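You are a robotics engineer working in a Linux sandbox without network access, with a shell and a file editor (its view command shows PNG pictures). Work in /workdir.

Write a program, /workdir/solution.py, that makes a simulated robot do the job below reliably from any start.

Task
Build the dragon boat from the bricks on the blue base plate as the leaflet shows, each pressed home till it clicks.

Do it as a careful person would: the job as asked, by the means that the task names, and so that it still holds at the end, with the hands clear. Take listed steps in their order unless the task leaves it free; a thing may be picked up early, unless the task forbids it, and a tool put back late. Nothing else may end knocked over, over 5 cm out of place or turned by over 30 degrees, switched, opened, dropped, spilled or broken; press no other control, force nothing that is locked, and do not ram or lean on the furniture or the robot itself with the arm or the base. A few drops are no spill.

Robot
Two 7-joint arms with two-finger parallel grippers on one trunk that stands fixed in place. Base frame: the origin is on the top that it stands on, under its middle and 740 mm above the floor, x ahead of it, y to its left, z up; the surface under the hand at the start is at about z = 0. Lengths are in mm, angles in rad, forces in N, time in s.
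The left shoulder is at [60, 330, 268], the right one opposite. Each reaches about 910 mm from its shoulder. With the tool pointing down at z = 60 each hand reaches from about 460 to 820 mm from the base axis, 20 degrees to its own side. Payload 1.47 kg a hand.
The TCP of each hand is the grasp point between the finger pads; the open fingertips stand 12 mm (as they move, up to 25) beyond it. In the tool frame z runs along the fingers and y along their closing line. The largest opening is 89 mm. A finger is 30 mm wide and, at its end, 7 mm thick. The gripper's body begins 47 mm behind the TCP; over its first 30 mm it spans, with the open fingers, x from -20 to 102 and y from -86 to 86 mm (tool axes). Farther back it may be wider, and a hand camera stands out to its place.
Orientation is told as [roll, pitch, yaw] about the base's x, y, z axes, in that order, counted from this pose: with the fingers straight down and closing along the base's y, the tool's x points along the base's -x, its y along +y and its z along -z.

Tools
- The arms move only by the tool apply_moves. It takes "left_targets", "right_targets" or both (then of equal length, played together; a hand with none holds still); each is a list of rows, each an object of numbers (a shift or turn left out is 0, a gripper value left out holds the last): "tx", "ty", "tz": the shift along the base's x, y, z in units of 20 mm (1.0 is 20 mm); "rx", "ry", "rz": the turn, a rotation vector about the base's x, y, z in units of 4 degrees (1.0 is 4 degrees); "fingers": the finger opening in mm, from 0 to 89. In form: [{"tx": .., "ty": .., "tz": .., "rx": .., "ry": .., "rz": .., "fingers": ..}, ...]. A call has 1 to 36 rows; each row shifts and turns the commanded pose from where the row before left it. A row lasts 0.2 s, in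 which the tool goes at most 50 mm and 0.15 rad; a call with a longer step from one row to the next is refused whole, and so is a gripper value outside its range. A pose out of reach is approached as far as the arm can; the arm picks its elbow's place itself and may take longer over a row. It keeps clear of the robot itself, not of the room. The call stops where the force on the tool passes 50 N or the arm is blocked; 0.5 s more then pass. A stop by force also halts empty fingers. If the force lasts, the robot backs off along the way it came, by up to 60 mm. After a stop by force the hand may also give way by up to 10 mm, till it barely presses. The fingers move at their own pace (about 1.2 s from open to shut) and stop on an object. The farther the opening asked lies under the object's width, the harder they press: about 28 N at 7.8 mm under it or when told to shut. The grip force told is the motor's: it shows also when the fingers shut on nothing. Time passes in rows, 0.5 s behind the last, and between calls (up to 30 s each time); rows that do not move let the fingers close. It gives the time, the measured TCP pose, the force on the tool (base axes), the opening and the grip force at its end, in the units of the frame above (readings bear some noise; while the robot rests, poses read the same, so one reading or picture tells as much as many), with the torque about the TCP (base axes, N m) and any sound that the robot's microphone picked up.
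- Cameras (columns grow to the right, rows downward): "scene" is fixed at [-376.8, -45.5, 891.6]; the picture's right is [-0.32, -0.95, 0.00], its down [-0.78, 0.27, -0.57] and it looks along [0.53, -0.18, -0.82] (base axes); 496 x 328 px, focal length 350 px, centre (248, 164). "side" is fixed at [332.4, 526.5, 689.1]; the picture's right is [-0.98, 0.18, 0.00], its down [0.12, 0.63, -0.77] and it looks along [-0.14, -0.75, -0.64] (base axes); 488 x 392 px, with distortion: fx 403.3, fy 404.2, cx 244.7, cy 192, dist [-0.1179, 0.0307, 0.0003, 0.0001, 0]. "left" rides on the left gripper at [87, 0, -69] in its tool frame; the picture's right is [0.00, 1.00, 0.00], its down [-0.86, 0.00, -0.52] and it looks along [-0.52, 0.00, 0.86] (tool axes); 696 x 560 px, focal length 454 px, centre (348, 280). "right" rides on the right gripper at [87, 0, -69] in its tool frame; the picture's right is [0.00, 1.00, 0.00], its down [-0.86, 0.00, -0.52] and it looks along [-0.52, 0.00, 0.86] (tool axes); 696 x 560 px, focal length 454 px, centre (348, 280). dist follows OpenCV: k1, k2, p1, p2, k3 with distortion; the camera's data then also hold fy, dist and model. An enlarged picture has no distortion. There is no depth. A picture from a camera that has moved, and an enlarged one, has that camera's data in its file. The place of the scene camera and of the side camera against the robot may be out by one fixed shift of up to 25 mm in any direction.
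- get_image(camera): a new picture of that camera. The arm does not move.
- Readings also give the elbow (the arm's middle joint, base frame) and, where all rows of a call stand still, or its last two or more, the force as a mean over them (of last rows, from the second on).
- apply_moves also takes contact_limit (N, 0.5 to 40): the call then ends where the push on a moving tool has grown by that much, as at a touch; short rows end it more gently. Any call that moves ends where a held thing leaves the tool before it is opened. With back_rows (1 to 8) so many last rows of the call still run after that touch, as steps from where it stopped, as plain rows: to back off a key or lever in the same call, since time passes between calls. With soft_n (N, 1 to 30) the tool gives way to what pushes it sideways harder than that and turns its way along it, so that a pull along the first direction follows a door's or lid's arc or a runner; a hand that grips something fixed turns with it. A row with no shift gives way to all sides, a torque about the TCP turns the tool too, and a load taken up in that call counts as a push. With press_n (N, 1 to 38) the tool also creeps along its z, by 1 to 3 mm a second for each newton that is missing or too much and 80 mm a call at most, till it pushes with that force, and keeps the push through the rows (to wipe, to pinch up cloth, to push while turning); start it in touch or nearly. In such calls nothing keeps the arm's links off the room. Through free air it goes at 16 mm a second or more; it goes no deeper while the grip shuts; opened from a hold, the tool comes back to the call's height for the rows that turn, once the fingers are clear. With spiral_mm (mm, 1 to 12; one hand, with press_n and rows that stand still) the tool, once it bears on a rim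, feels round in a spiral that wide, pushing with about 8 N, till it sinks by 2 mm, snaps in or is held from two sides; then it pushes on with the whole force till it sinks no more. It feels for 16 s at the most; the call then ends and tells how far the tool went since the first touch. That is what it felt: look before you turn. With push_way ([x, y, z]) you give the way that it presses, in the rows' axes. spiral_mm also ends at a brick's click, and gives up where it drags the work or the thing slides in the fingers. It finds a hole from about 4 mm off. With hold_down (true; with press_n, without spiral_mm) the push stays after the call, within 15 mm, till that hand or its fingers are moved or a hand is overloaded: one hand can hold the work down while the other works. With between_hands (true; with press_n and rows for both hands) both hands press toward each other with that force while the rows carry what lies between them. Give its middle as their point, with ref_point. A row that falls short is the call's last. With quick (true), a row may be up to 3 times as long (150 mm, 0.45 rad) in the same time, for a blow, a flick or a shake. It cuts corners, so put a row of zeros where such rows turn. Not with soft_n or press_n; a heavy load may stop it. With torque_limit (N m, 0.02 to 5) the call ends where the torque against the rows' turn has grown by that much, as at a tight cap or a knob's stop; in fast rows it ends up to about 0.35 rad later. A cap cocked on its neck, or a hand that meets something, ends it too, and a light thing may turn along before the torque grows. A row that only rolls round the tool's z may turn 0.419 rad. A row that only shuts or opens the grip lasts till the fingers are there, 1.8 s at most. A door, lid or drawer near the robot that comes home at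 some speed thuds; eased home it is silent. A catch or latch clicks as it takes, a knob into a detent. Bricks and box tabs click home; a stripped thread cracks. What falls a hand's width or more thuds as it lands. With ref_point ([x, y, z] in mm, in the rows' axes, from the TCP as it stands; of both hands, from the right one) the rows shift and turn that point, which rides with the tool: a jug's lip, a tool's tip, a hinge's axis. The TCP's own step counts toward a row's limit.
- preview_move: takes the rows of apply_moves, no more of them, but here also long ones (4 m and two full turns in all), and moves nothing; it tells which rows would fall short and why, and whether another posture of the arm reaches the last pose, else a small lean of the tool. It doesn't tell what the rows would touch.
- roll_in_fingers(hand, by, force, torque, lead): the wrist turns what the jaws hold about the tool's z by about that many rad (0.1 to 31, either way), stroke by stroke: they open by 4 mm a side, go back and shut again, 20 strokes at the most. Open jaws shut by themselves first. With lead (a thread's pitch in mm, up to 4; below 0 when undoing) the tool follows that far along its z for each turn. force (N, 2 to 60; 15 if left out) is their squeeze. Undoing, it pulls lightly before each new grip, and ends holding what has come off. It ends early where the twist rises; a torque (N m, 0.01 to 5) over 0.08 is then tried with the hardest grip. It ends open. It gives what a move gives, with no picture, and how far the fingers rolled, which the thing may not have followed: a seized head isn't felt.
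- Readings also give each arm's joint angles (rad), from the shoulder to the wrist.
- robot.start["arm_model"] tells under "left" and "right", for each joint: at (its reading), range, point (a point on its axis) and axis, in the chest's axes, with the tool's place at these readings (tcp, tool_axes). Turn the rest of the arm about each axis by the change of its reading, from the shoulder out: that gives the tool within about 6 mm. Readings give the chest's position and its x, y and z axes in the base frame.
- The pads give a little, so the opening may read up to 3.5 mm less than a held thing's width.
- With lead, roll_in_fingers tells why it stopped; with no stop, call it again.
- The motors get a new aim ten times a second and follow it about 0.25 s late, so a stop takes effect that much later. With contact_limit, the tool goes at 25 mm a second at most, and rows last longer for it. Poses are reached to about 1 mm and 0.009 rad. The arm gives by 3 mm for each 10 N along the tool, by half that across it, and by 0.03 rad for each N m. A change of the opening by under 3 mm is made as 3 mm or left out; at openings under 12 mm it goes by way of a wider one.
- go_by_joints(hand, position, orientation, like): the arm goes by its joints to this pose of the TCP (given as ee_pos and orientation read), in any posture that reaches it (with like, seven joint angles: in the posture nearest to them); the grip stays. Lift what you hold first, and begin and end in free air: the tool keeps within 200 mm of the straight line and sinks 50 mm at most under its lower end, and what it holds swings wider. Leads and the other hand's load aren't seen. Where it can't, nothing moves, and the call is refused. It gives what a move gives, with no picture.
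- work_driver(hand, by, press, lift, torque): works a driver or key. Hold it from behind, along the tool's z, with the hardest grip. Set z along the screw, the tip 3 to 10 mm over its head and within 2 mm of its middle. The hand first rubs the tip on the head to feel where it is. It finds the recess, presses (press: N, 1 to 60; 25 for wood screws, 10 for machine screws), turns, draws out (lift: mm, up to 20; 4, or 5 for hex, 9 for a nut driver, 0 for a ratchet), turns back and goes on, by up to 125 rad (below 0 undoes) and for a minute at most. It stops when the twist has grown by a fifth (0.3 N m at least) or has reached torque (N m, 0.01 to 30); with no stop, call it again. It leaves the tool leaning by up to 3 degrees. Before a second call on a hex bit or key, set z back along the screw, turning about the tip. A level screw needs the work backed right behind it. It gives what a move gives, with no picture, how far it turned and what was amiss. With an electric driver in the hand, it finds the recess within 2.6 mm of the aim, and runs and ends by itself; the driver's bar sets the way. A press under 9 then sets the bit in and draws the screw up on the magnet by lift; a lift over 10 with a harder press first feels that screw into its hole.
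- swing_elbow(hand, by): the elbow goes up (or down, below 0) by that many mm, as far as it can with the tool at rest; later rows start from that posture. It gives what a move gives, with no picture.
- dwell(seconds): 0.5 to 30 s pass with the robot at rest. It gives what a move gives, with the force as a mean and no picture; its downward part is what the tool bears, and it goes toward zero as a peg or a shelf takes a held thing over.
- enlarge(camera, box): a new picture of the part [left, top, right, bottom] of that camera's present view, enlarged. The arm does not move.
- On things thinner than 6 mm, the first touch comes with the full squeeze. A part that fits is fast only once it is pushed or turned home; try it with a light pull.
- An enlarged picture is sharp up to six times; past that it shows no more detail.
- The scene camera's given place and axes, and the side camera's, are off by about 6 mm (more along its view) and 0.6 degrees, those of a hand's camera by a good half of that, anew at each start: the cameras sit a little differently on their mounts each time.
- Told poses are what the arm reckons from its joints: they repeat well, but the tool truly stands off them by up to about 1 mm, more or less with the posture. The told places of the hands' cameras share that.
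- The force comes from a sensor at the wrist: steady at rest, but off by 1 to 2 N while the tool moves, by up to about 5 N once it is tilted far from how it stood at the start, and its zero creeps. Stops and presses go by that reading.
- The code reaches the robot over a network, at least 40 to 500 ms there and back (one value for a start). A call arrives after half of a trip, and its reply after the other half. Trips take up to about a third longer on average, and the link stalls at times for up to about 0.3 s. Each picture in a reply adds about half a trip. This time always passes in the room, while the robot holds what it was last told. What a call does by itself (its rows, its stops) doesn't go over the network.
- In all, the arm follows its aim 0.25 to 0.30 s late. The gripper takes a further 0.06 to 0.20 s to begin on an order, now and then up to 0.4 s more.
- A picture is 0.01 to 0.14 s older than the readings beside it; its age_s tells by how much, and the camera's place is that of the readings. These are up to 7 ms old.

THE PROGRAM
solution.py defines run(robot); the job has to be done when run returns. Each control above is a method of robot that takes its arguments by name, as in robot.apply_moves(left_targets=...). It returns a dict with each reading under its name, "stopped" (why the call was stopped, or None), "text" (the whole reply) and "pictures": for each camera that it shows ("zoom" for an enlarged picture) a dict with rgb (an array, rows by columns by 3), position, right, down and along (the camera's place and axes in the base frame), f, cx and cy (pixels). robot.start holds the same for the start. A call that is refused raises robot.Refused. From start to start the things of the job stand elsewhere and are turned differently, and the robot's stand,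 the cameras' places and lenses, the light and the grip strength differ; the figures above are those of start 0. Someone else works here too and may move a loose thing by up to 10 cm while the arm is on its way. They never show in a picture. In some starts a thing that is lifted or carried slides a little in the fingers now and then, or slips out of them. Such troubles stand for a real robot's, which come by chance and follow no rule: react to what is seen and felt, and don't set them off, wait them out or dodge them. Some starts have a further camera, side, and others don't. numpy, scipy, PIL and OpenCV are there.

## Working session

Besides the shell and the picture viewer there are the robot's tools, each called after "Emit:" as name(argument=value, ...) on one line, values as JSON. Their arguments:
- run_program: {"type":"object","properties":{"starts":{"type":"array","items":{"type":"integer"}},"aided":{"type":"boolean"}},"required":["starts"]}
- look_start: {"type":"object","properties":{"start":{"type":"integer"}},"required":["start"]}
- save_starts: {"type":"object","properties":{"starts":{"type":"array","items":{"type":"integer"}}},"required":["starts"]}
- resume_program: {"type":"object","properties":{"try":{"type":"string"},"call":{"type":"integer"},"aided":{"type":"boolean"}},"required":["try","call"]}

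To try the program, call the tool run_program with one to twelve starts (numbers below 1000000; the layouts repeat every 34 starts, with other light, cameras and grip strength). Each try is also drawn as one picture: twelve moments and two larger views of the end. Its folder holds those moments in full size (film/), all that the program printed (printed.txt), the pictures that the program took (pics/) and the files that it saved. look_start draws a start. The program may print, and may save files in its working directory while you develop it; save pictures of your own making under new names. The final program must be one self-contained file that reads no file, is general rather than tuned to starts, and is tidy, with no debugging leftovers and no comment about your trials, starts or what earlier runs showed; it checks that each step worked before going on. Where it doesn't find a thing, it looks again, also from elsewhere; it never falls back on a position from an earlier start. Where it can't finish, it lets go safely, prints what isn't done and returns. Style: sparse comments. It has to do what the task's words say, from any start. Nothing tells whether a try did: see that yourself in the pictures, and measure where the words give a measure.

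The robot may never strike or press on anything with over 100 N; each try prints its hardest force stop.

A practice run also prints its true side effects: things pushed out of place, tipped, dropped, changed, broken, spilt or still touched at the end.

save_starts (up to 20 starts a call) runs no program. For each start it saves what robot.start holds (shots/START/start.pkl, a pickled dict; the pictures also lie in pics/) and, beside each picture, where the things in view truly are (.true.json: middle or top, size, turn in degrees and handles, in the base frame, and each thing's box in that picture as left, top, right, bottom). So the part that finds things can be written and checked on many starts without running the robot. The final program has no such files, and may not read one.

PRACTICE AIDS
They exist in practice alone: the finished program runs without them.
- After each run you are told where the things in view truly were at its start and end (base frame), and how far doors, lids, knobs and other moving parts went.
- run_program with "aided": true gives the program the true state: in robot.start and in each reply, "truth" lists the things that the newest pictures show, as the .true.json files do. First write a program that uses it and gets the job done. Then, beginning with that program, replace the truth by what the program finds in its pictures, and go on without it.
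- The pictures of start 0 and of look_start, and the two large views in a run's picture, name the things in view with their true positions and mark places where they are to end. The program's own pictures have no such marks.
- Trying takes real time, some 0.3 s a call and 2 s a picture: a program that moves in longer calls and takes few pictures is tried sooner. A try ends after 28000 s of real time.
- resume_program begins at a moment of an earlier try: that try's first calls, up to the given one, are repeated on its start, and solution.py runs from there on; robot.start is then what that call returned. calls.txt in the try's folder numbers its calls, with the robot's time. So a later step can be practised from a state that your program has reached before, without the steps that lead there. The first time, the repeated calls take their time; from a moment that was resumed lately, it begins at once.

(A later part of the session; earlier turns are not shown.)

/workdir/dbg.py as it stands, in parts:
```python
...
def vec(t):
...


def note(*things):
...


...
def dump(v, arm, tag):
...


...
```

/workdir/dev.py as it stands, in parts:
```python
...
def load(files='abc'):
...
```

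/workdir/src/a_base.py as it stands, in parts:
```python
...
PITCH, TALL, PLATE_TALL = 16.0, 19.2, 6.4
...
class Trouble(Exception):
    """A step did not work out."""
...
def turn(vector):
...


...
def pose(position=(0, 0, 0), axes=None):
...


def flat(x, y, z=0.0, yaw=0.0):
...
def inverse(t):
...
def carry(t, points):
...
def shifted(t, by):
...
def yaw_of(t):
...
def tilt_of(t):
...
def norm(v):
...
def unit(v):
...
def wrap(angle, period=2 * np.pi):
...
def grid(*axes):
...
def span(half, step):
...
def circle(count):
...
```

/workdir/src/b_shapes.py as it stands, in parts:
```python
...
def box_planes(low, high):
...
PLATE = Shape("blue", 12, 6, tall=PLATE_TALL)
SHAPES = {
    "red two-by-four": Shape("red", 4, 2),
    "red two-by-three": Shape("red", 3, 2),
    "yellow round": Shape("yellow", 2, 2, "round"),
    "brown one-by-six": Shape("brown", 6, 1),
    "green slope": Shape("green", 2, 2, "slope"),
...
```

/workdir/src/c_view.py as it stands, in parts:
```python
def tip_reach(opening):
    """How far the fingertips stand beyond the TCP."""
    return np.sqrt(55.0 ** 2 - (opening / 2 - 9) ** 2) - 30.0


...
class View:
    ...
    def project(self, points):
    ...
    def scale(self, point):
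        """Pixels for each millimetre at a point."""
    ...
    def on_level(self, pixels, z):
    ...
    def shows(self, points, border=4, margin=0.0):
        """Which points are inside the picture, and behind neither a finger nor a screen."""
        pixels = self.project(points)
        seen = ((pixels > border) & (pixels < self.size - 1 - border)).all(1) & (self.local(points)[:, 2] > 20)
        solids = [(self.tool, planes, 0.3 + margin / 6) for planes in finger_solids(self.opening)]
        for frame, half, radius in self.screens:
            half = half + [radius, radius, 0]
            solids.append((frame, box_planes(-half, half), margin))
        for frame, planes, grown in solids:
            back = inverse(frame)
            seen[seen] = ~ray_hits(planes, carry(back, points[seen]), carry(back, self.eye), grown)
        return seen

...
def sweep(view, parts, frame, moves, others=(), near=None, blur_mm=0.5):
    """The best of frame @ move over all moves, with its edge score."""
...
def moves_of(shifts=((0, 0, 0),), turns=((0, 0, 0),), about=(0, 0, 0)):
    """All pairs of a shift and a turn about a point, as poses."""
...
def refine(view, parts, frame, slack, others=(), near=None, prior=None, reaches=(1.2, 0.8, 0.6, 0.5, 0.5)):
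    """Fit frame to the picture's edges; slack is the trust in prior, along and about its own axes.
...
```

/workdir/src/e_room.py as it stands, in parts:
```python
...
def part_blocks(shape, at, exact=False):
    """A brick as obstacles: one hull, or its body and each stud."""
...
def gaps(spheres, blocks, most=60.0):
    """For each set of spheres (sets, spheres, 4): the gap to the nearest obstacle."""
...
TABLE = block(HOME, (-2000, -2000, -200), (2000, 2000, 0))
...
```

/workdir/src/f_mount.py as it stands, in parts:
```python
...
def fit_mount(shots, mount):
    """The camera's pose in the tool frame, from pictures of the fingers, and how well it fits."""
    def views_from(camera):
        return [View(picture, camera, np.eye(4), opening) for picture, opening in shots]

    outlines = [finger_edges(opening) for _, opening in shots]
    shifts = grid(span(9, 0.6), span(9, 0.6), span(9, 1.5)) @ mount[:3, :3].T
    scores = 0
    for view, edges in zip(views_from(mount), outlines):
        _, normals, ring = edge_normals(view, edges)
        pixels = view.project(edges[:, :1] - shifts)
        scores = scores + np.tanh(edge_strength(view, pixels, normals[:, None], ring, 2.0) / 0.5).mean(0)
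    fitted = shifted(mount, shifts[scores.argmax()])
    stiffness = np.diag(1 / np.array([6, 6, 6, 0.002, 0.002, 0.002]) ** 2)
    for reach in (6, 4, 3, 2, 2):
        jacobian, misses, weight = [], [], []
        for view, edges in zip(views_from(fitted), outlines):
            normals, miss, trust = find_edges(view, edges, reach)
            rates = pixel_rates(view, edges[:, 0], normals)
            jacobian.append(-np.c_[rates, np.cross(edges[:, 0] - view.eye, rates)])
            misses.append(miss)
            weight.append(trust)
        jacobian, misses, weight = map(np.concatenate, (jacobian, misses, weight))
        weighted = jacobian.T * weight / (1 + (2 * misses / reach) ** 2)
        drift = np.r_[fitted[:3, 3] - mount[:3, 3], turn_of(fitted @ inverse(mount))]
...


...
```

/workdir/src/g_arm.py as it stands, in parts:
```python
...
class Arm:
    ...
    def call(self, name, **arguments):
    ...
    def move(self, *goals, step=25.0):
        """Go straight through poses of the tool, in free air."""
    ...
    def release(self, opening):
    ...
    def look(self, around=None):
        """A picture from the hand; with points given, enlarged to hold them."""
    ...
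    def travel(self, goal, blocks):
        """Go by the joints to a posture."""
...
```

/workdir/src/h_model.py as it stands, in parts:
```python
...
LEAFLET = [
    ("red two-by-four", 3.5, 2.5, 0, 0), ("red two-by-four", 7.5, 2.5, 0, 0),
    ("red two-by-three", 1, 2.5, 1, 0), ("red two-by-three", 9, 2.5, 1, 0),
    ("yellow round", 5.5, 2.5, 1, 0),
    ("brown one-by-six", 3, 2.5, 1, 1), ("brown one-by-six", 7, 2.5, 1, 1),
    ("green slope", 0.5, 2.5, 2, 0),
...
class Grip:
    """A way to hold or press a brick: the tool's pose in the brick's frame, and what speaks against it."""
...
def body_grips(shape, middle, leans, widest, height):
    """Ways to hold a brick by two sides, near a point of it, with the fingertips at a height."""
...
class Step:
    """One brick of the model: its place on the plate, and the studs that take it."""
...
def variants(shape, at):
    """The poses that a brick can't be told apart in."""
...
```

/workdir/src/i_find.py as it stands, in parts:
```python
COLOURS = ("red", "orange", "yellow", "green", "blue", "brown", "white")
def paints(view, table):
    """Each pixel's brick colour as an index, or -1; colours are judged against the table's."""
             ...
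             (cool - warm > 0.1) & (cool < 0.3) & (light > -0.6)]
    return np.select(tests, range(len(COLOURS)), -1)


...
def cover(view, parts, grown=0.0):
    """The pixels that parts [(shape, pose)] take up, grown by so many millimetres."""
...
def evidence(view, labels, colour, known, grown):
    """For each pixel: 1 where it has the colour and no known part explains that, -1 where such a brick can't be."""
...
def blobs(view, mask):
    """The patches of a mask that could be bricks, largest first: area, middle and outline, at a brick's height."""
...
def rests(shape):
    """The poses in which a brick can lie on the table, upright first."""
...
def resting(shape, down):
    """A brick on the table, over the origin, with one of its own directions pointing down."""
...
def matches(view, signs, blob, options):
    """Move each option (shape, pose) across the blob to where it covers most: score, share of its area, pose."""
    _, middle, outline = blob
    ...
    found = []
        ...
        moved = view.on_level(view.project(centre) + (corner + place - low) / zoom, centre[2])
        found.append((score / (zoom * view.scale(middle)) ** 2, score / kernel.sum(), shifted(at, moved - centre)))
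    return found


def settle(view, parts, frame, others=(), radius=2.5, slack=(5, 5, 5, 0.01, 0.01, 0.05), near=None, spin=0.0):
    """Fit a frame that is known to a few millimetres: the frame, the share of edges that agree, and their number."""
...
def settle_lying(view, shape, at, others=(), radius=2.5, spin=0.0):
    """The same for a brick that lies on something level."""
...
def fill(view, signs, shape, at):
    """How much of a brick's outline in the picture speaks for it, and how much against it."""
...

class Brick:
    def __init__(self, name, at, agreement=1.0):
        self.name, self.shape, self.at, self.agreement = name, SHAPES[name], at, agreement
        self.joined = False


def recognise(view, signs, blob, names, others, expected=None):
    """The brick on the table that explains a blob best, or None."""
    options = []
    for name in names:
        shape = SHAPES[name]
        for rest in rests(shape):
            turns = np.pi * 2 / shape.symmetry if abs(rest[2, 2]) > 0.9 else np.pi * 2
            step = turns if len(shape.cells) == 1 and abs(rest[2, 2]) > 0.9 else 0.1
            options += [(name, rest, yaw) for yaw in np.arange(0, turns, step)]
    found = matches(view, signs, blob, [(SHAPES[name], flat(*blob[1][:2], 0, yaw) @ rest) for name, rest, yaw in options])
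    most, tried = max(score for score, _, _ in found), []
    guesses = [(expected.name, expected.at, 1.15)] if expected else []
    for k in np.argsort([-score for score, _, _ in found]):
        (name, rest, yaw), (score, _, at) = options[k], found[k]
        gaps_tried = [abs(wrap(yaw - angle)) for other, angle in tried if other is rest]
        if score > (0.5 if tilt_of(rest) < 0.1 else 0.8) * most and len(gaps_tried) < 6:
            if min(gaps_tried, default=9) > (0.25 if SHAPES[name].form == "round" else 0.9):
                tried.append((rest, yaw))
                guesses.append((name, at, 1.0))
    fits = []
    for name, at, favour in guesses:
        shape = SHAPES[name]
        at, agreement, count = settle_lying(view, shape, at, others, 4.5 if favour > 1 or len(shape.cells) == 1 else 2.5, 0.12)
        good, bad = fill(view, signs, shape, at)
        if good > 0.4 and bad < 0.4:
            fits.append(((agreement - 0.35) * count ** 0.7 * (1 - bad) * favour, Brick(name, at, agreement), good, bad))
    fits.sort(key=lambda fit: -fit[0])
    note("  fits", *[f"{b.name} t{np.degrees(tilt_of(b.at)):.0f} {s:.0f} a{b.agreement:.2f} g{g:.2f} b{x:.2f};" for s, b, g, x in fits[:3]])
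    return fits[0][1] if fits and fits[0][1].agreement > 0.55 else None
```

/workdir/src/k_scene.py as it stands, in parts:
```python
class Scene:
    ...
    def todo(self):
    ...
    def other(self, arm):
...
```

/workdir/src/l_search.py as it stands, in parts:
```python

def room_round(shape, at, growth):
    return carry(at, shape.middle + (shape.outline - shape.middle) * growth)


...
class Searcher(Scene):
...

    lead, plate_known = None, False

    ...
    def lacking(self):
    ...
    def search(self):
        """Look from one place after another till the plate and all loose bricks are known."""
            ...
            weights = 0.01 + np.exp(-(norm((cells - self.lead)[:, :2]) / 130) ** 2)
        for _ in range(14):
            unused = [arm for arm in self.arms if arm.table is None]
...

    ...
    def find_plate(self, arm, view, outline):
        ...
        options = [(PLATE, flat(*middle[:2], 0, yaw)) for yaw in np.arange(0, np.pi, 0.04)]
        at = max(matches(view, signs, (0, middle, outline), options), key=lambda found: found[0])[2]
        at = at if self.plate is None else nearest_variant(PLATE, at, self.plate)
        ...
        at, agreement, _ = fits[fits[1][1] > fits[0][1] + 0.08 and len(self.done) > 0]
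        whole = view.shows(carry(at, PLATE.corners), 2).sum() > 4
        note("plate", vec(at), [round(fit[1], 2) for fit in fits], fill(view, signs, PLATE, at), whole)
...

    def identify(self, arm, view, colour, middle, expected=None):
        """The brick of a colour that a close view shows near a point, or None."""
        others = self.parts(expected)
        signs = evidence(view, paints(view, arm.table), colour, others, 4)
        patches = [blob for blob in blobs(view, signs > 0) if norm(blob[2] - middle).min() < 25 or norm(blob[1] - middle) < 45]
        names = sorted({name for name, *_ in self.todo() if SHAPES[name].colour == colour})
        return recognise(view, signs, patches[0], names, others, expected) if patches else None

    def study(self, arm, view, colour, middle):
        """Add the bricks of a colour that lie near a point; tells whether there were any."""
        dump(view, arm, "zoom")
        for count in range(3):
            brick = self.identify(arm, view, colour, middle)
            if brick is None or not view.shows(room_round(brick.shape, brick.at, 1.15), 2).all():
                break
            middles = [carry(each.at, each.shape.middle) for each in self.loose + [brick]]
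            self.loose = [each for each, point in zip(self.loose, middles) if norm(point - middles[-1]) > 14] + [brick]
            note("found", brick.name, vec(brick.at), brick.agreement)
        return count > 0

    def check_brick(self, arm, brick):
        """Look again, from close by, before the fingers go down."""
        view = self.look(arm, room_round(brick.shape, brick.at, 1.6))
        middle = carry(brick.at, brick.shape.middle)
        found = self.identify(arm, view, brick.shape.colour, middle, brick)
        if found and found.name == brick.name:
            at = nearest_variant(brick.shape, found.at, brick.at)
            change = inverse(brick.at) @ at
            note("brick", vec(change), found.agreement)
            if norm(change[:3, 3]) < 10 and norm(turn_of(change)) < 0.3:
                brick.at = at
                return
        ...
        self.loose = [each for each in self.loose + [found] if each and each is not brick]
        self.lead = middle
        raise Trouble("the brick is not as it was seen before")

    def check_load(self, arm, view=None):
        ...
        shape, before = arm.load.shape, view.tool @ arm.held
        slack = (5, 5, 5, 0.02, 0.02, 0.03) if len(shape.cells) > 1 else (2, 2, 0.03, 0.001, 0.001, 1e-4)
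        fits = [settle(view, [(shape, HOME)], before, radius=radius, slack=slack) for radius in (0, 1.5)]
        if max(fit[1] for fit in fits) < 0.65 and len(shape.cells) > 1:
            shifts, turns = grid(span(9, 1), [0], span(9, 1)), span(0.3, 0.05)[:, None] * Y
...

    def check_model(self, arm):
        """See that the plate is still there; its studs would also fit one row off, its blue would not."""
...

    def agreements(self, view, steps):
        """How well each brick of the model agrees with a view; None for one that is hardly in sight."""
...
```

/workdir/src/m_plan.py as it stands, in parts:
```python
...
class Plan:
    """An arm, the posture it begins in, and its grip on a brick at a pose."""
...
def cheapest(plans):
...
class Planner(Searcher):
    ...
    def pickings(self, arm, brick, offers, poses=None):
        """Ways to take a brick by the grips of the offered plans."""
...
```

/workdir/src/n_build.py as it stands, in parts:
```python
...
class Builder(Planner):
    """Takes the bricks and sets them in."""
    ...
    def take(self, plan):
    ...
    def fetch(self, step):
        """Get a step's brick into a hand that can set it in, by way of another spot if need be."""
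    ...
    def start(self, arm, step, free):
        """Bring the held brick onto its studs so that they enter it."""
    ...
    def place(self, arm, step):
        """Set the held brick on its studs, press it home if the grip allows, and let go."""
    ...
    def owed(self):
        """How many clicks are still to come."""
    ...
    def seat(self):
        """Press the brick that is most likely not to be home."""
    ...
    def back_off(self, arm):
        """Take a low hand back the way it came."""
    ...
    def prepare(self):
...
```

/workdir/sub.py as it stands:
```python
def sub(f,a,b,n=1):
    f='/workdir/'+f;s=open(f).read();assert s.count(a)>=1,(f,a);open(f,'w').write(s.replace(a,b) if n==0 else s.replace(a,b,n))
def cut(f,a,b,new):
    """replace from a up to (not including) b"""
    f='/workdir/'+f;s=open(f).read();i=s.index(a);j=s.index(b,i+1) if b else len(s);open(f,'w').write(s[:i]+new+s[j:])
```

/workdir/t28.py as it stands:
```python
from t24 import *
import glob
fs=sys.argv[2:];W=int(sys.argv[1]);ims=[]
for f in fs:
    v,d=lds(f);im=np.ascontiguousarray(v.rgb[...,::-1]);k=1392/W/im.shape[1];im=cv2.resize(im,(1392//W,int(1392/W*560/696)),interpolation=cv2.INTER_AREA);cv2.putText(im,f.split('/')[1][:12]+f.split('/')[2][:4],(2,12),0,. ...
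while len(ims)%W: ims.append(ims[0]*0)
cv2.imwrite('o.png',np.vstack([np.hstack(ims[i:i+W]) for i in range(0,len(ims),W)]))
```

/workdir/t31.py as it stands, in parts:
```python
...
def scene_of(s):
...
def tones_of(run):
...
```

```bash
cd /workdir && sed -n '/dump 19 out/,/dump 28/p' runs/040_start15/log.txt | tr -s ' ' | cut -c1-200 | grep -A2 'dump' | head -30; grep -c 'dump.*zoom' runs/040_start15/log.txt; tail -n 14 runs/040_start15/log.txt | cut -c1-200 | grep -v plate; python t28.py 3 runs/040_start15/s019_out.pkl runs/040_start15/s02[2-5]*.pkl runs/040_start15/s030_out.pkl
```

```text
 dump 19 out
 dump 20 zoomplate
plate [159.18 25.84 -0.69 0.27 -0.06 7.99] [0.99, 0.99] (np.float64(0.9755758886810103), np.float64(0.015098807296538822)) True
 dump 21 zoom
 fits brown one-by-six t0 26 a0.82 g0.74 b0.26; brown one-by-six t180 9 a0.68 g0.73 b0.27;
found brown one-by-six [223.48 163.09 -0.07 0. 0. 90.99] 0.82
 dump 22 zoom
 fits red two-by-four t0 51 a0.97 g0.80 b0.01; red two-by-three t0 40 a0.92 g0.85 b0.01; red two-by-four t180 15 a0.77 g0.79 b0.01;
 dump 23 zoom
 fits red two-by-four t0 45 a0.96 g0.94 b0.04; red two-by-four t0 45 a0.96 g0.94 b0.04; red two-by-three t0 38 a0.95 g0.95 b0.04;
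found red two-by-four [ -5.51 206.59 -0.04 0. 0. 3.72] 0.96
 dump 24 zoom
 fits white round t90 -1 a0.31 g0.95 b0.05; white round t90 -3 a0.22 g0.94 b0.06; white round t90 -4 a0.15 g0.98 b0.02;
 dump 25 zoom
 fits white round t90 -3 a0.25 g0.97 b0.03; white round t90 -4 a0.13 g0.99 b0.01; white round t90 -4 a0.13 g0.99 b0.01;
 dump 26 zoom
 fits white round t0 11 a0.82 g0.85 b0.15; white round t180 7 a0.79 g0.84 b0.16;
found white round [273.04 203.97 -0. 0. 0. 6.88] 0.82
 dump 27 zoom
 fits white round t0 12 a0.84 g0.86 b0.14; white round t180 6 a0.74 g0.86 b0.14;
found white round [242.32 263.73 -0.01 0. 0. 4.58] 0.84
--
 dump 28 out
41
   dump 51 zoom
  fits red two-by-four t0 39 a0.83 g0.89 b0.01; red two-by-three t0 30 a0.78 g0.90 b0.01; red two-by-four t180 12 a0.69 g0.88 b0.01;
   go right [-0.35  0.1  -0.    1.   -0.    1.49 -0.  ]
   dump 52 out
   go left [0.7  0.1  0.   1.   0.   1.89 0.  ]
   dump 53 out
   dump 55 zoom
  fits red two-by-four t0 44 a0.95 g0.85 b0.05; red two-by-three t0 36 a0.93 g0.90 b0.05; red two-by-four t180 15 a0.90 g0.84 b0.05;
berth [-27.79  -3.43   0.     0.     0.    17.19] 4.49
END 0 Counter() [('brown one-by-six', array([ 199., -127.])), ('green two-by-three', array([  16., -196.])), ('green slope', array([ 289., -248.])), ('green two-by-two', array([ 170., -268.])), ('oran
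```

View /workdir/o.png

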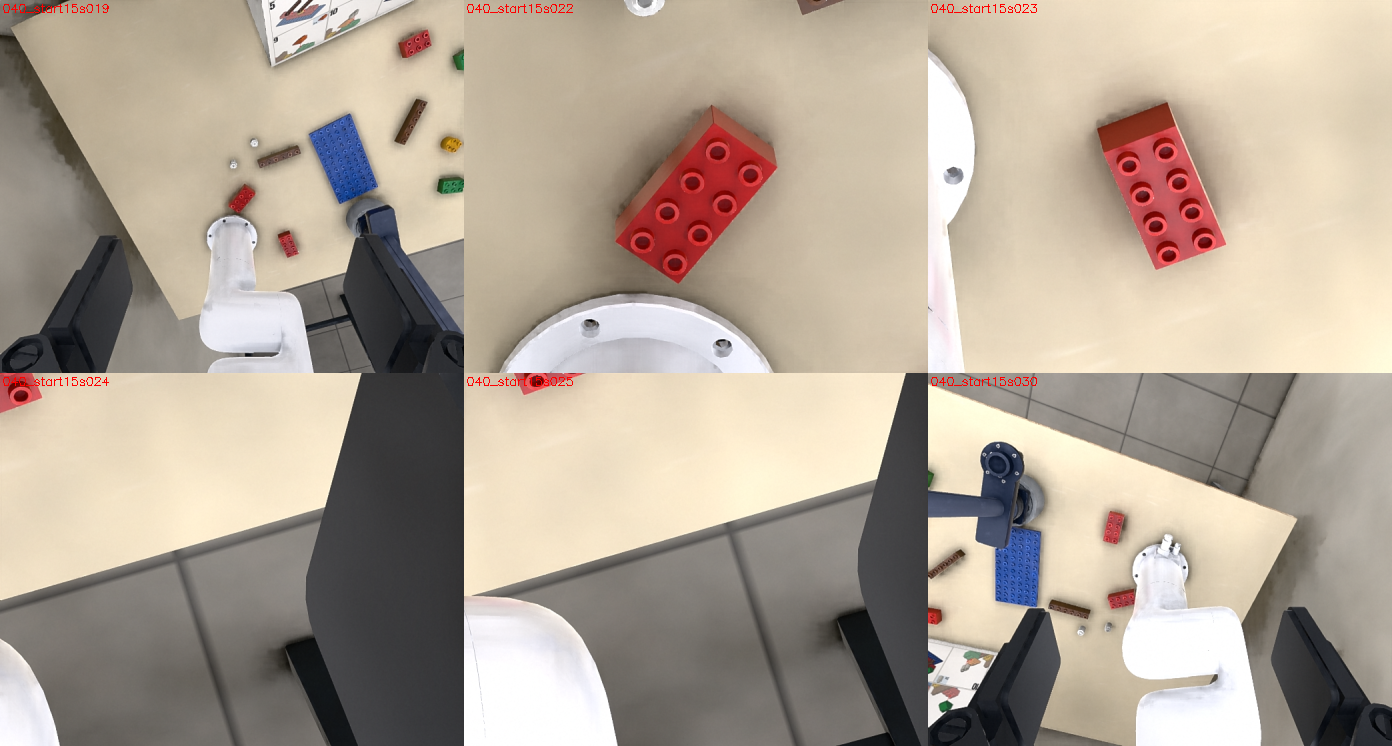

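```bash
cd /workdir && python - <<'EOF'
from sub import *
sub('src/f_mount.py','grid(span(9, 0.6), span(9, 0.6), span(9, 1.5))','grid(span(12, 0.6), span(12, 0.6), span(12, 1.5))')
sub('src/c_view.py','''            half = half + [radius, radius, 0]
            solids.append((frame, box_planes(-half, half), margin))''','''            planes = np.c_[SIDES, -np.abs(SIDES) @ half - radius * norm(SIDES[:, :2])]
            solids.append((frame, planes, margin))''')
sub('src/c_view.py','''def tip_reach''','''SIDES = np.r_[circle(8) @ turn(Z * np.pi / 8), [Z, -Z]]


def tip_reach''')
sub('src/i_find.py','''    return np.select(tests, range(len(COLOURS)), -1)''','''    _, patch, sizes, _ = cv2.connectedComponentsWithStats(tests[-1].astype(np.uint8), connectivity=4)
    tests[-1] &= sizes[patch, cv2.CC_STAT_AREA] < 4000 * view.scale(view.on_level(view.size / 2, 0)) ** 2
    return np.select(tests, range(len(COLOURS)), -1)''')
sub('src/l_search.py','not view.shows(room_round(brick.shape, brick.at, 1.15), 2).all():','view.shows(carry(brick.at, brick.shape.outline), 2).mean() < 0.8:')
sub('src/l_search.py','whole = view.shows(carry(at, PLATE.corners), 2).sum() > 4','whole = view.shows(carry(at, PLATE.studs), 2).mean() > 0.8')
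cut('src/l_search.py','    def check_model','    def agreements','''    def fit_model(self, arm, view):
        """Fit the plate near where it was; its studs would also fit one row off, its blue would not."""
        others = [] if arm.load is None else [(arm.load.shape, view.tool @ arm.held)]
        others += [(brick.shape, brick.at) for brick in self.loose if brick.at[2, 3] > 3]
        signs = evidence(view, paints(view, arm.table), "blue", [], 0)
        at = self.plate
        for radius in (7, 1.5):
            at, agreement, _ = settle(view, self.built, at, others, radius)
            rivals = [at @ pose(PITCH * way) for way in (0 * X, X, -X, Y, -Y)]
            blue = np.array([signs[cover(view, [(PLATE, rival)])].sum() for rival in rivals]) / view.scale(at[:3, 3]) ** 2
            note("model", vec(inverse(self.plate) @ at), agreement, blue[1:].max() - blue[0])
            if blue.max() < blue[0] + 500:
                if agreement > 0.5:
                    self.plate = flat(*at[:3, 3], yaw_of(at))
                return agreement > 0.5
            at = rivals[blue.argmax()]
        return False

    def check_model(self, arm):
        view = self.look(arm)
        if not self.fit_model(arm, view):
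            dump(view, arm, "platemoved")
            self.lead, self.plate_known = self.plate[:3, 3], False
            raise Trouble("the plate is not where it was")
        return view

''')
# tumbled bricks
cut('src/i_find.py','class Brick',None,'''class Brick:
    """A loose brick; where it was fitted to a view, with the share of edges that agree and a score."""

    def __init__(self, name, at, agreement=1.0, score=0.0):
        self.name, self.shape, self.at = name, SHAPES[name], at
        self.agreement, self.score, self.joined = agreement, score, False

    @property
    def middle(self):
        return carry(self.at, self.shape.middle)

    @property
    def propped(self):
        """Whether it lies on something else than the table."""
        return norm(carry(rest_near(self.shape, self.at), self.shape.outline)[:, 2] - carry(self.at, self.shape.outline)[:, 2]) > 1


def rest_near(shape, at):
    """The pose on the table that is nearest to a pose, but for its place and its turn about the vertical."""
    down = -at[2, :3]
    downs = [-rest[2, :3] for rest in rests(shape)] + [X, -X, Y, -Y] + [unit(down * [1, 1, 0])] * (shape.form == "round")
    return resting(shape, max(downs, key=lambda each: each @ down))


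def judged(view, signs, name, at, agreement, count, favour=1.0):
    good, bad = fill(view, signs, SHAPES[name], at)
    return Brick(name, at, agreement, (agreement - 0.35) * count ** 0.7 * (1 - bad) * favour * (good > 0.3 and bad < 0.4))


def lying_fits(view, signs, blob, names, others):
    """Bricks flat on the table that could explain a blob."""
    options = []
    for name in names:
        shape = SHAPES[name]
        for rest in rests(shape):
            turns = np.pi * 2 / shape.symmetry if abs(rest[2, 2]) > 0.9 else np.pi * 2
            step = turns if len(shape.cells) == 1 and abs(rest[2, 2]) > 0.9 else 0.1
            options += [(name, rest, yaw) for yaw in np.arange(0, turns, step)]
    found = matches(view, signs, blob, [(SHAPES[name], flat(*blob[1][:2], 0, yaw) @ rest) for name, rest, yaw in options])
    most, tried, fits = max(score for score, _ in found), [], []
    for k in np.argsort([-score for score, _ in found]):
        (name, rest, yaw), (score, at) = options[k], found[k]
        shape, apart = SHAPES[name], [abs(wrap(yaw - angle)) for other, angle in tried if other is rest]
        if score > (0.5 if tilt_of(rest) < 0.1 else 0.8) * most and len(apart) < 6:
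            if min(apart, default=9) > (0.25 if shape.form == "round" else 0.9):
                tried.append((rest, yaw))
                fit = settle_lying(view, shape, at, others, 4.5 if len(shape.cells) == 1 else 2.5, 0.12)
                fits.append(judged(view, signs, name, *fit))
    return fits


def landed(view, shape, at, blocks):
    """The brick moved along the line of sight to where it first touches something."""
    sight = unit(carry(at, shape.middle) - view.eye)
    heights = np.arange(150, -1, -0.5)
    shifts = sight * ((heights - carry(at, shape.middle)[2]) / sight[2])[:, None]
    points = carry(at, np.r_[shape.samples[::2, 0], shape.cells])[None] + shifts[:, None]
    touch = gaps(np.concatenate([points, 0 * points[..., :1]], 2), blocks + [TABLE], 5) < -0.3
    return shifted(at, shifts[max(0, touch.argmax() - 1)])


def shaken(view, shape, at, others, sizes):
    """A fit with all six ways free: the best of ever smaller random moves, then the edges."""
    random = np.random.default_rng(1)
    frame = pose(carry(at, shape.middle), view.camera[:3, :3])
    parts = [(shape, inverse(frame) @ at)]
    for size in sizes:
        moves = moves_of(turns=np.r_[[0 * X], random.normal(0, size / (8 + norm(shape.half) / 2), (800, 3))])
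        moves[1:, :3, 3] = random.normal(0, 0.8 * size, (800, 3))
        frame, _ = sweep(view, parts, frame, moves, others, blur_mm=0.3 + 0.4 * size)
    frame, agreement, count = refine(view, parts, frame, (5, 5, 3, 0.2, 0.2, 0.2), others)
    return frame @ parts[0][1], agreement, count


def tumbled_fits(view, signs, blob, names, others, blocks):
    """Bricks that could explain a blob, lying anyhow on what else is there."""
    fits = []
    for name in names:
        shape = SHAPES[name]
        middle = carry(landed(view, SHAPES["white round"], pose(blob[1] - Z * TALL / 2), blocks), Z * TALL / 2)
        turns = Rotation.random(2500, random_state=0).as_matrix()
        found = matches(view, signs, blob, [(shape, pose(middle - axes @ shape.middle, axes)) for axes in turns])
        picked = []
        for _, at in sorted(found, key=lambda entry: -entry[0])[:400]:
            alike = np.array([variant[:3, :3] for variant in variants(shape, at)])
            if len(picked) < 50 and all(np.einsum("kij,ij->k", alike, other[:3, :3]).max() < 2.88 for other in picked):
                picked.append(at)
        rough = [judged(view, signs, name, *shaken(view, shape, at, others, (2.0, 1.2, 0.6))) for at in picked]
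        for brick in sorted(rough, key=lambda brick: -brick.score)[:8]:
            at = landed(view, shape, brick.at, blocks)
            fits.append(judged(view, signs, name, *shaken(view, shape, at, others, (1.0, 0.6, 0.3))))
    return fits
''')
sub('src/i_find.py','''score, share of its area, pose."""''','''score and pose."""''')
sub('src/i_find.py','''(score / (zoom * view.scale(middle)) ** 2, score / kernel.sum(), shifted''','''(score, shifted''')
sub('src/l_search.py','key=lambda found: found[0])[2]','key=lambda found: found[0])[1]')
cut('src/l_search.py','    def identify','    def study','''    def identify(self, arm, view, colour, middle, expected=None):
        """The brick of a colour that a close view shows near a point, or None."""
        if self.plate_known and norm((self.plate[:3, 3] - middle)[:2]) < 150:
            if view.shows(carry(self.plate, PLATE.studs)).sum() > 12:
                self.fit_model(arm, view)
        others = self.parts(expected)
        signs = evidence(view, paints(view, arm.table), colour, others, 1.5)
        middle = view.on_level(view.project(middle), 12)
        patches = [blob for blob in blobs(view, signs > 0) if norm(blob[2] - middle).min() < 25 or norm(blob[1] - middle) < 45]
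        names = sorted({name for name, *_ in self.todo() if SHAPES[name].colour == colour})
        if not patches or not names:
            return None
        blocks = [each for shape, at in others for each in part_blocks(shape, at, True)]
        fits = lying_fits(view, signs, patches[0], names, others)
        if expected:
            fit = shaken(view, expected.shape, expected.at, others, (4, 3, 2, 1.2, 0.6)) if expected.propped else settle_lying(
                view, expected.shape, expected.at, others, 6, 0.12)
            fits.append(judged(view, signs, expected.name, *fit, 1.15))
        best = max(fits, key=lambda brick: brick.score, default=None)
        raised = best and landed(view, best.shape, best.at, blocks)
        if best and not best.propped and raised[2, 3] > best.at[2, 3] + 3:
            best = judged(view, signs, best.name, *shaken(view, best.shape, raised, others, (1.0, 0.6, 0.3)))
        crowded = gaps(np.c_[patches[0][2], 0 * patches[0][2][:, 0]][None], blocks)[0] < 15
        if (crowded or self.tumbles) and (best is None or best.agreement < 0.8 or best.score <= 0):
            names = [name for name in names if name in self.lacking() or expected]
            fits = tumbled_fits(view, signs, patches[0], names, others, blocks) + [best] * (best is not None)
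            best = max(fits, key=lambda brick: brick.score * (1 if brick.propped else 1.2), default=None)
        note("  fits", *[f"{b.name} t{np.degrees(tilt_of(b.at)):.0f} z{b.middle[2]:.0f} {b.score:.0f} a{b.agreement:.2f};" for b in sorted(fits + [best] * (best is not None and best not in fits), key=lambda b: -b.score)[:3]])
        return best if best and best.score > 0 and best.agreement > 0.58 else None

''')
sub('src/l_search.py','    lead, plate_known = None, False','    lead, plate_known, tumbles = None, False, False')
sub('src/l_search.py','''            middles = [carry(each.at, each.shape.middle) for each in self.loose + [brick]]
            self.loose = [each for each, point in zip(self.loose, middles) if norm(point - middles[-1]) > 14] + [brick]
''','''            self.loose = [each for each in self.loose if norm(each.middle - brick.middle) > 14] + [brick]
''')
sub('src/l_search.py','''        middle = carry(brick.at, brick.shape.middle)
        found = self.identify(arm, view, brick.shape.colour, middle, brick)''','''        found = self.identify(arm, view, brick.shape.colour, brick.middle, brick)''')
sub('src/l_search.py','''        self.lead = middle
        raise''','''        self.lead = brick.middle
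        raise''')
EOF
cat > e14.py <<'EOF'
LEAFLET[:]=LEAFLET
def run(robot):
    J=Builder(robot);J.prepare()
    keepers=list(LEAFLET)
    for k in range(3):
        step=Step(J.todo()[0],J.done)
        for _ in range(4):
            try:
                J.search();J.place(next((a for a in J.arms if a.load),None) or J.fetch(step),step);break
            except Trouble as t: note('TROUBLE',t);J.back_off(J.goal[0])
        for _ in range(3):
            if J.owed()>0: J.seat()
    rnd=np.random.default_rng(int(robot.start['left_ee_pos'][0]))
    for n,b in enumerate(sorted(J.loose,key=lambda b:rnd.random())):
        try:
            offers=[Plan(g.cost,grip=g) for g in body_grips(b.shape,0*Z,(0,.3),66,6.0)]
            p=cheapest([p for a in J.arms for p in J.pickings(a,b,offers)])
            if not p.arm: continue
            J.take(p);arm=p.arm
            spot=carry(J.plate,[rnd.uniform(-90,90),rnd.uniform(-45,45),0]) if n%2==0 else np.r_[b.at[:2,3]*.6+J.plate[:2,3]*.4,0]
            h=rnd.uniform(75,180)
            poses=[flat(*spot[:2],h,y)@pose(axes=turn(rnd.normal(0,.15,3))) for y in rnd.uniform(0,6.3,10)]
            d=cheapest(J.pickings(arm,b,[Plan(0.,grip=Grip(inverse(arm.held),arm.width))],poses))
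            if d.arm: J.travel(arm,d.posture);arm.move(d.at@inverse(arm.held))
            note('DROP',b.name,spot,h);arm.release(arm.width+8);arm.call('dwell',seconds=2)
            J.lead=spot;J.tumbles=True
            try: J.search()
            except Trouble as t: note('TROUBLE',t)
            T=[t for a in J.arms for t in a.readings['truth'] if b.shape.colour in t['name']][:4]
            note('TRUTH',*{str((t['name'][:22],t['centre'],t['yaw'],t['tilt'])) for t in T})
            if J.lacking(): note('LOST',J.lacking());LEAFLET.remove([e for e in J.todo() if e[0]==b.name][-1])
        except Trouble as t: note('TROUBLE',t);J.back_off(J.goal[0])
EOF
python - <<'EOF'
from sub import *
sub('src/l_search.py','for _ in range(14):','for _ in range(LOOKS):');sub('src/l_search.py','def room_round','LOOKS = 14\n\n\ndef room_round')
sub('src/l_search.py','''slack = (5, 5, 5, 0.02, 0.02, 0.03) if len(shape.cells) > 1 else''','''slack = (5, 5, 5, 0.02, 0.02, 0.03) if arm.width > 12 else''')
sub('src/l_search.py','''< 0.65 and len(shape.cells) > 1:''','''< 0.65 and arm.width > 12:''')
sub('e14.py','J.prepare()\n','J.prepare();globals()["LOOKS"]=3\n')
EOF
cat > t34.py <<'EOF'
from t31 import *
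G=lying_fits.__globals__
def tp(t): return flat(*t['centre'][:2],0,np.radians(t['yaw']))
for run in sys.argv[1:]:
    J0,T=tones_of(run)
    for f in sorted(glob.glob(run+'/s*_zoom.pkl')):
        v,d=lds(f);c=v.on_level(v.size/2,12);t=min([t for t in d['truth'] if t['name'] in NAMES],key=lambda t:norm(t['centre']-c));name=NAMES[t['name']];col=SHAPES[name].colour
        t0=time.time();J=scene_of(int(run.split('start')[1]));J.loose=[];a=J.arms[0];a.table=T[d['side']];J.plate_known=True
        L=[];G['note']=lambda *a:L.append(' '.join(map(str,a[1:]))) if 'fits' in a[0] else None
        r=J.identify(a,v,col,np.array(t['centre'],float))
        if r is None: print(f,name,'NONE',L);continue
        e=inverse(tp(t))@r.at;dy=np.degrees(wrap(yaw_of(e),2*np.pi/r.shape.symmetry))*(col!='white')
        ok=r.name==name and abs(np.degrees(tilt_of(r.at))-t.get('tilt',0))<10 and abs(dy)<4 and norm(e[:2,3])<8 and not r.propped
        if not ok or r.agreement<.8 or time.time()-t0>4: print('ok ' if ok else 'BAD',f[5:-9],name[:14],t['tilt'],e[:2,3].round(),'%.0f %.1fs'%(dy,time.time()-t0),L[0].replace('two-by-','').replace('one-by-','').replace(col+' ',''))
EOF
export OMP_NUM_THREADS=1 OPENBLAS_NUM_THREADS=1; python t34.py runs/026_start3 runs/037_start4 runs/036_start6 > o1.txt & python t34.py runs/039_start9 runs/037_start1 runs/036_start2 > o2.txt; wait; cat o1.txt o2.txt | cut -c1-190
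```

```text
BAD 026_start3/s007 red two-by-thr 0 [4. 2.] -0 0.9s three t0 z9 36 a0.89; four t0 z9 20 a0.66; three t180 z14 7 a0.57;
ok  026_start3/s013 white round 0 [ 1. -5.] 0 0.6s round t0 z10 7 a0.67; round t180 z14 4 a0.57; round t90 z8 1 a0.41;
ok  026_start3/s014 white round 0 [3. 4.] -0 0.5s round t0 z10 8 a0.68; round t180 z14 6 a0.69; round t90 z8 -0 a0.34;
BAD 026_start3/s017 red two-by-fou 0 [  0. -64.] -22 0.8s four t0 z10 45 a0.93; four t0 z10 39 a0.89; three t0 z10 34 a0.87;
BAD 026_start3/s019 brown one-by-s 0 [ 0. -1.] -0 0.4s six t0 z9 33 a0.95; six t180 z14 14 a0.94;
runs/026_start3/s023_zoom.pkl white round NONE []
ok  037_start4/s007 red two-by-fou 0 [ 1. -0.] -0 0.9s four t0 z10 34 a0.79; four t0 z10 34 a0.79; four t180 z14 9 a0.66;Traceback (most recent call last):
  File "/workdir/t34.py", line 10, in <module>
    r=J.identify(a,v,col,np.array(t['centre'],float))
  File "src", line 1460, in identify
  File "src", line 1540, in fit_model
NameError: name 'vec' is not defined
Traceback (most recent call last):
  File "/workdir/t34.py", line 10, in <module>
    r=J.identify(a,v,col,np.array(t['centre'],float))
  File "src", line 1460, in identify
  File "src", line 1540, in fit_model
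NameError: name 'vec' is not defined
```

```bash
cd /workdir && ls && wc -l src/*.py dbg.py
```

```text
a.txt
b.txt
cols.pkl
dbg.py
dev.py
devv.py
e1.py
e10.py
e11.py
e12.py
e13.py
e14.py
e2.py
e3.py
e4.py
e5.py
e6.py
e7.py
e8.py
e9.py
exlib.py
lg.sh
mk.sh
o.png
o1.txt
o2.txt
ov.py
pics
runs
sheet.py
shots
solution.py
src
src_old1
start0
sub.py
t1.py
t10.py
t11.py
t12.py
t13.py
t14.py
t15.py
t16.py
t17.py
t18.py
t19.py
t2.py
t20.py
t21.py
t22.py
t23.py
t24.py
t25.py
t26.py
t27.py
t28.py
t29.py
t3.py
t30.py
t31.py
t32.py
t33.py
t34.py
t4.py
t5.py
t6.py
t7.py
t8.py
t9.py
x5.py
xr.py
xw.py
    91 src/a_base.py
    84 src/b_shapes.py
   197 src/c_view.py
    64 src/d_chain.py
    98 src/e_room.py
    45 src/f_mount.py
   260 src/g_arm.py
   138 src/h_model.py
   243 src/i_find.py
   104 src/k_scene.py
   241 src/l_search.py
   129 src/m_plan.py
   391 src/n_build.py
    66 dbg.py
  2151 total
```

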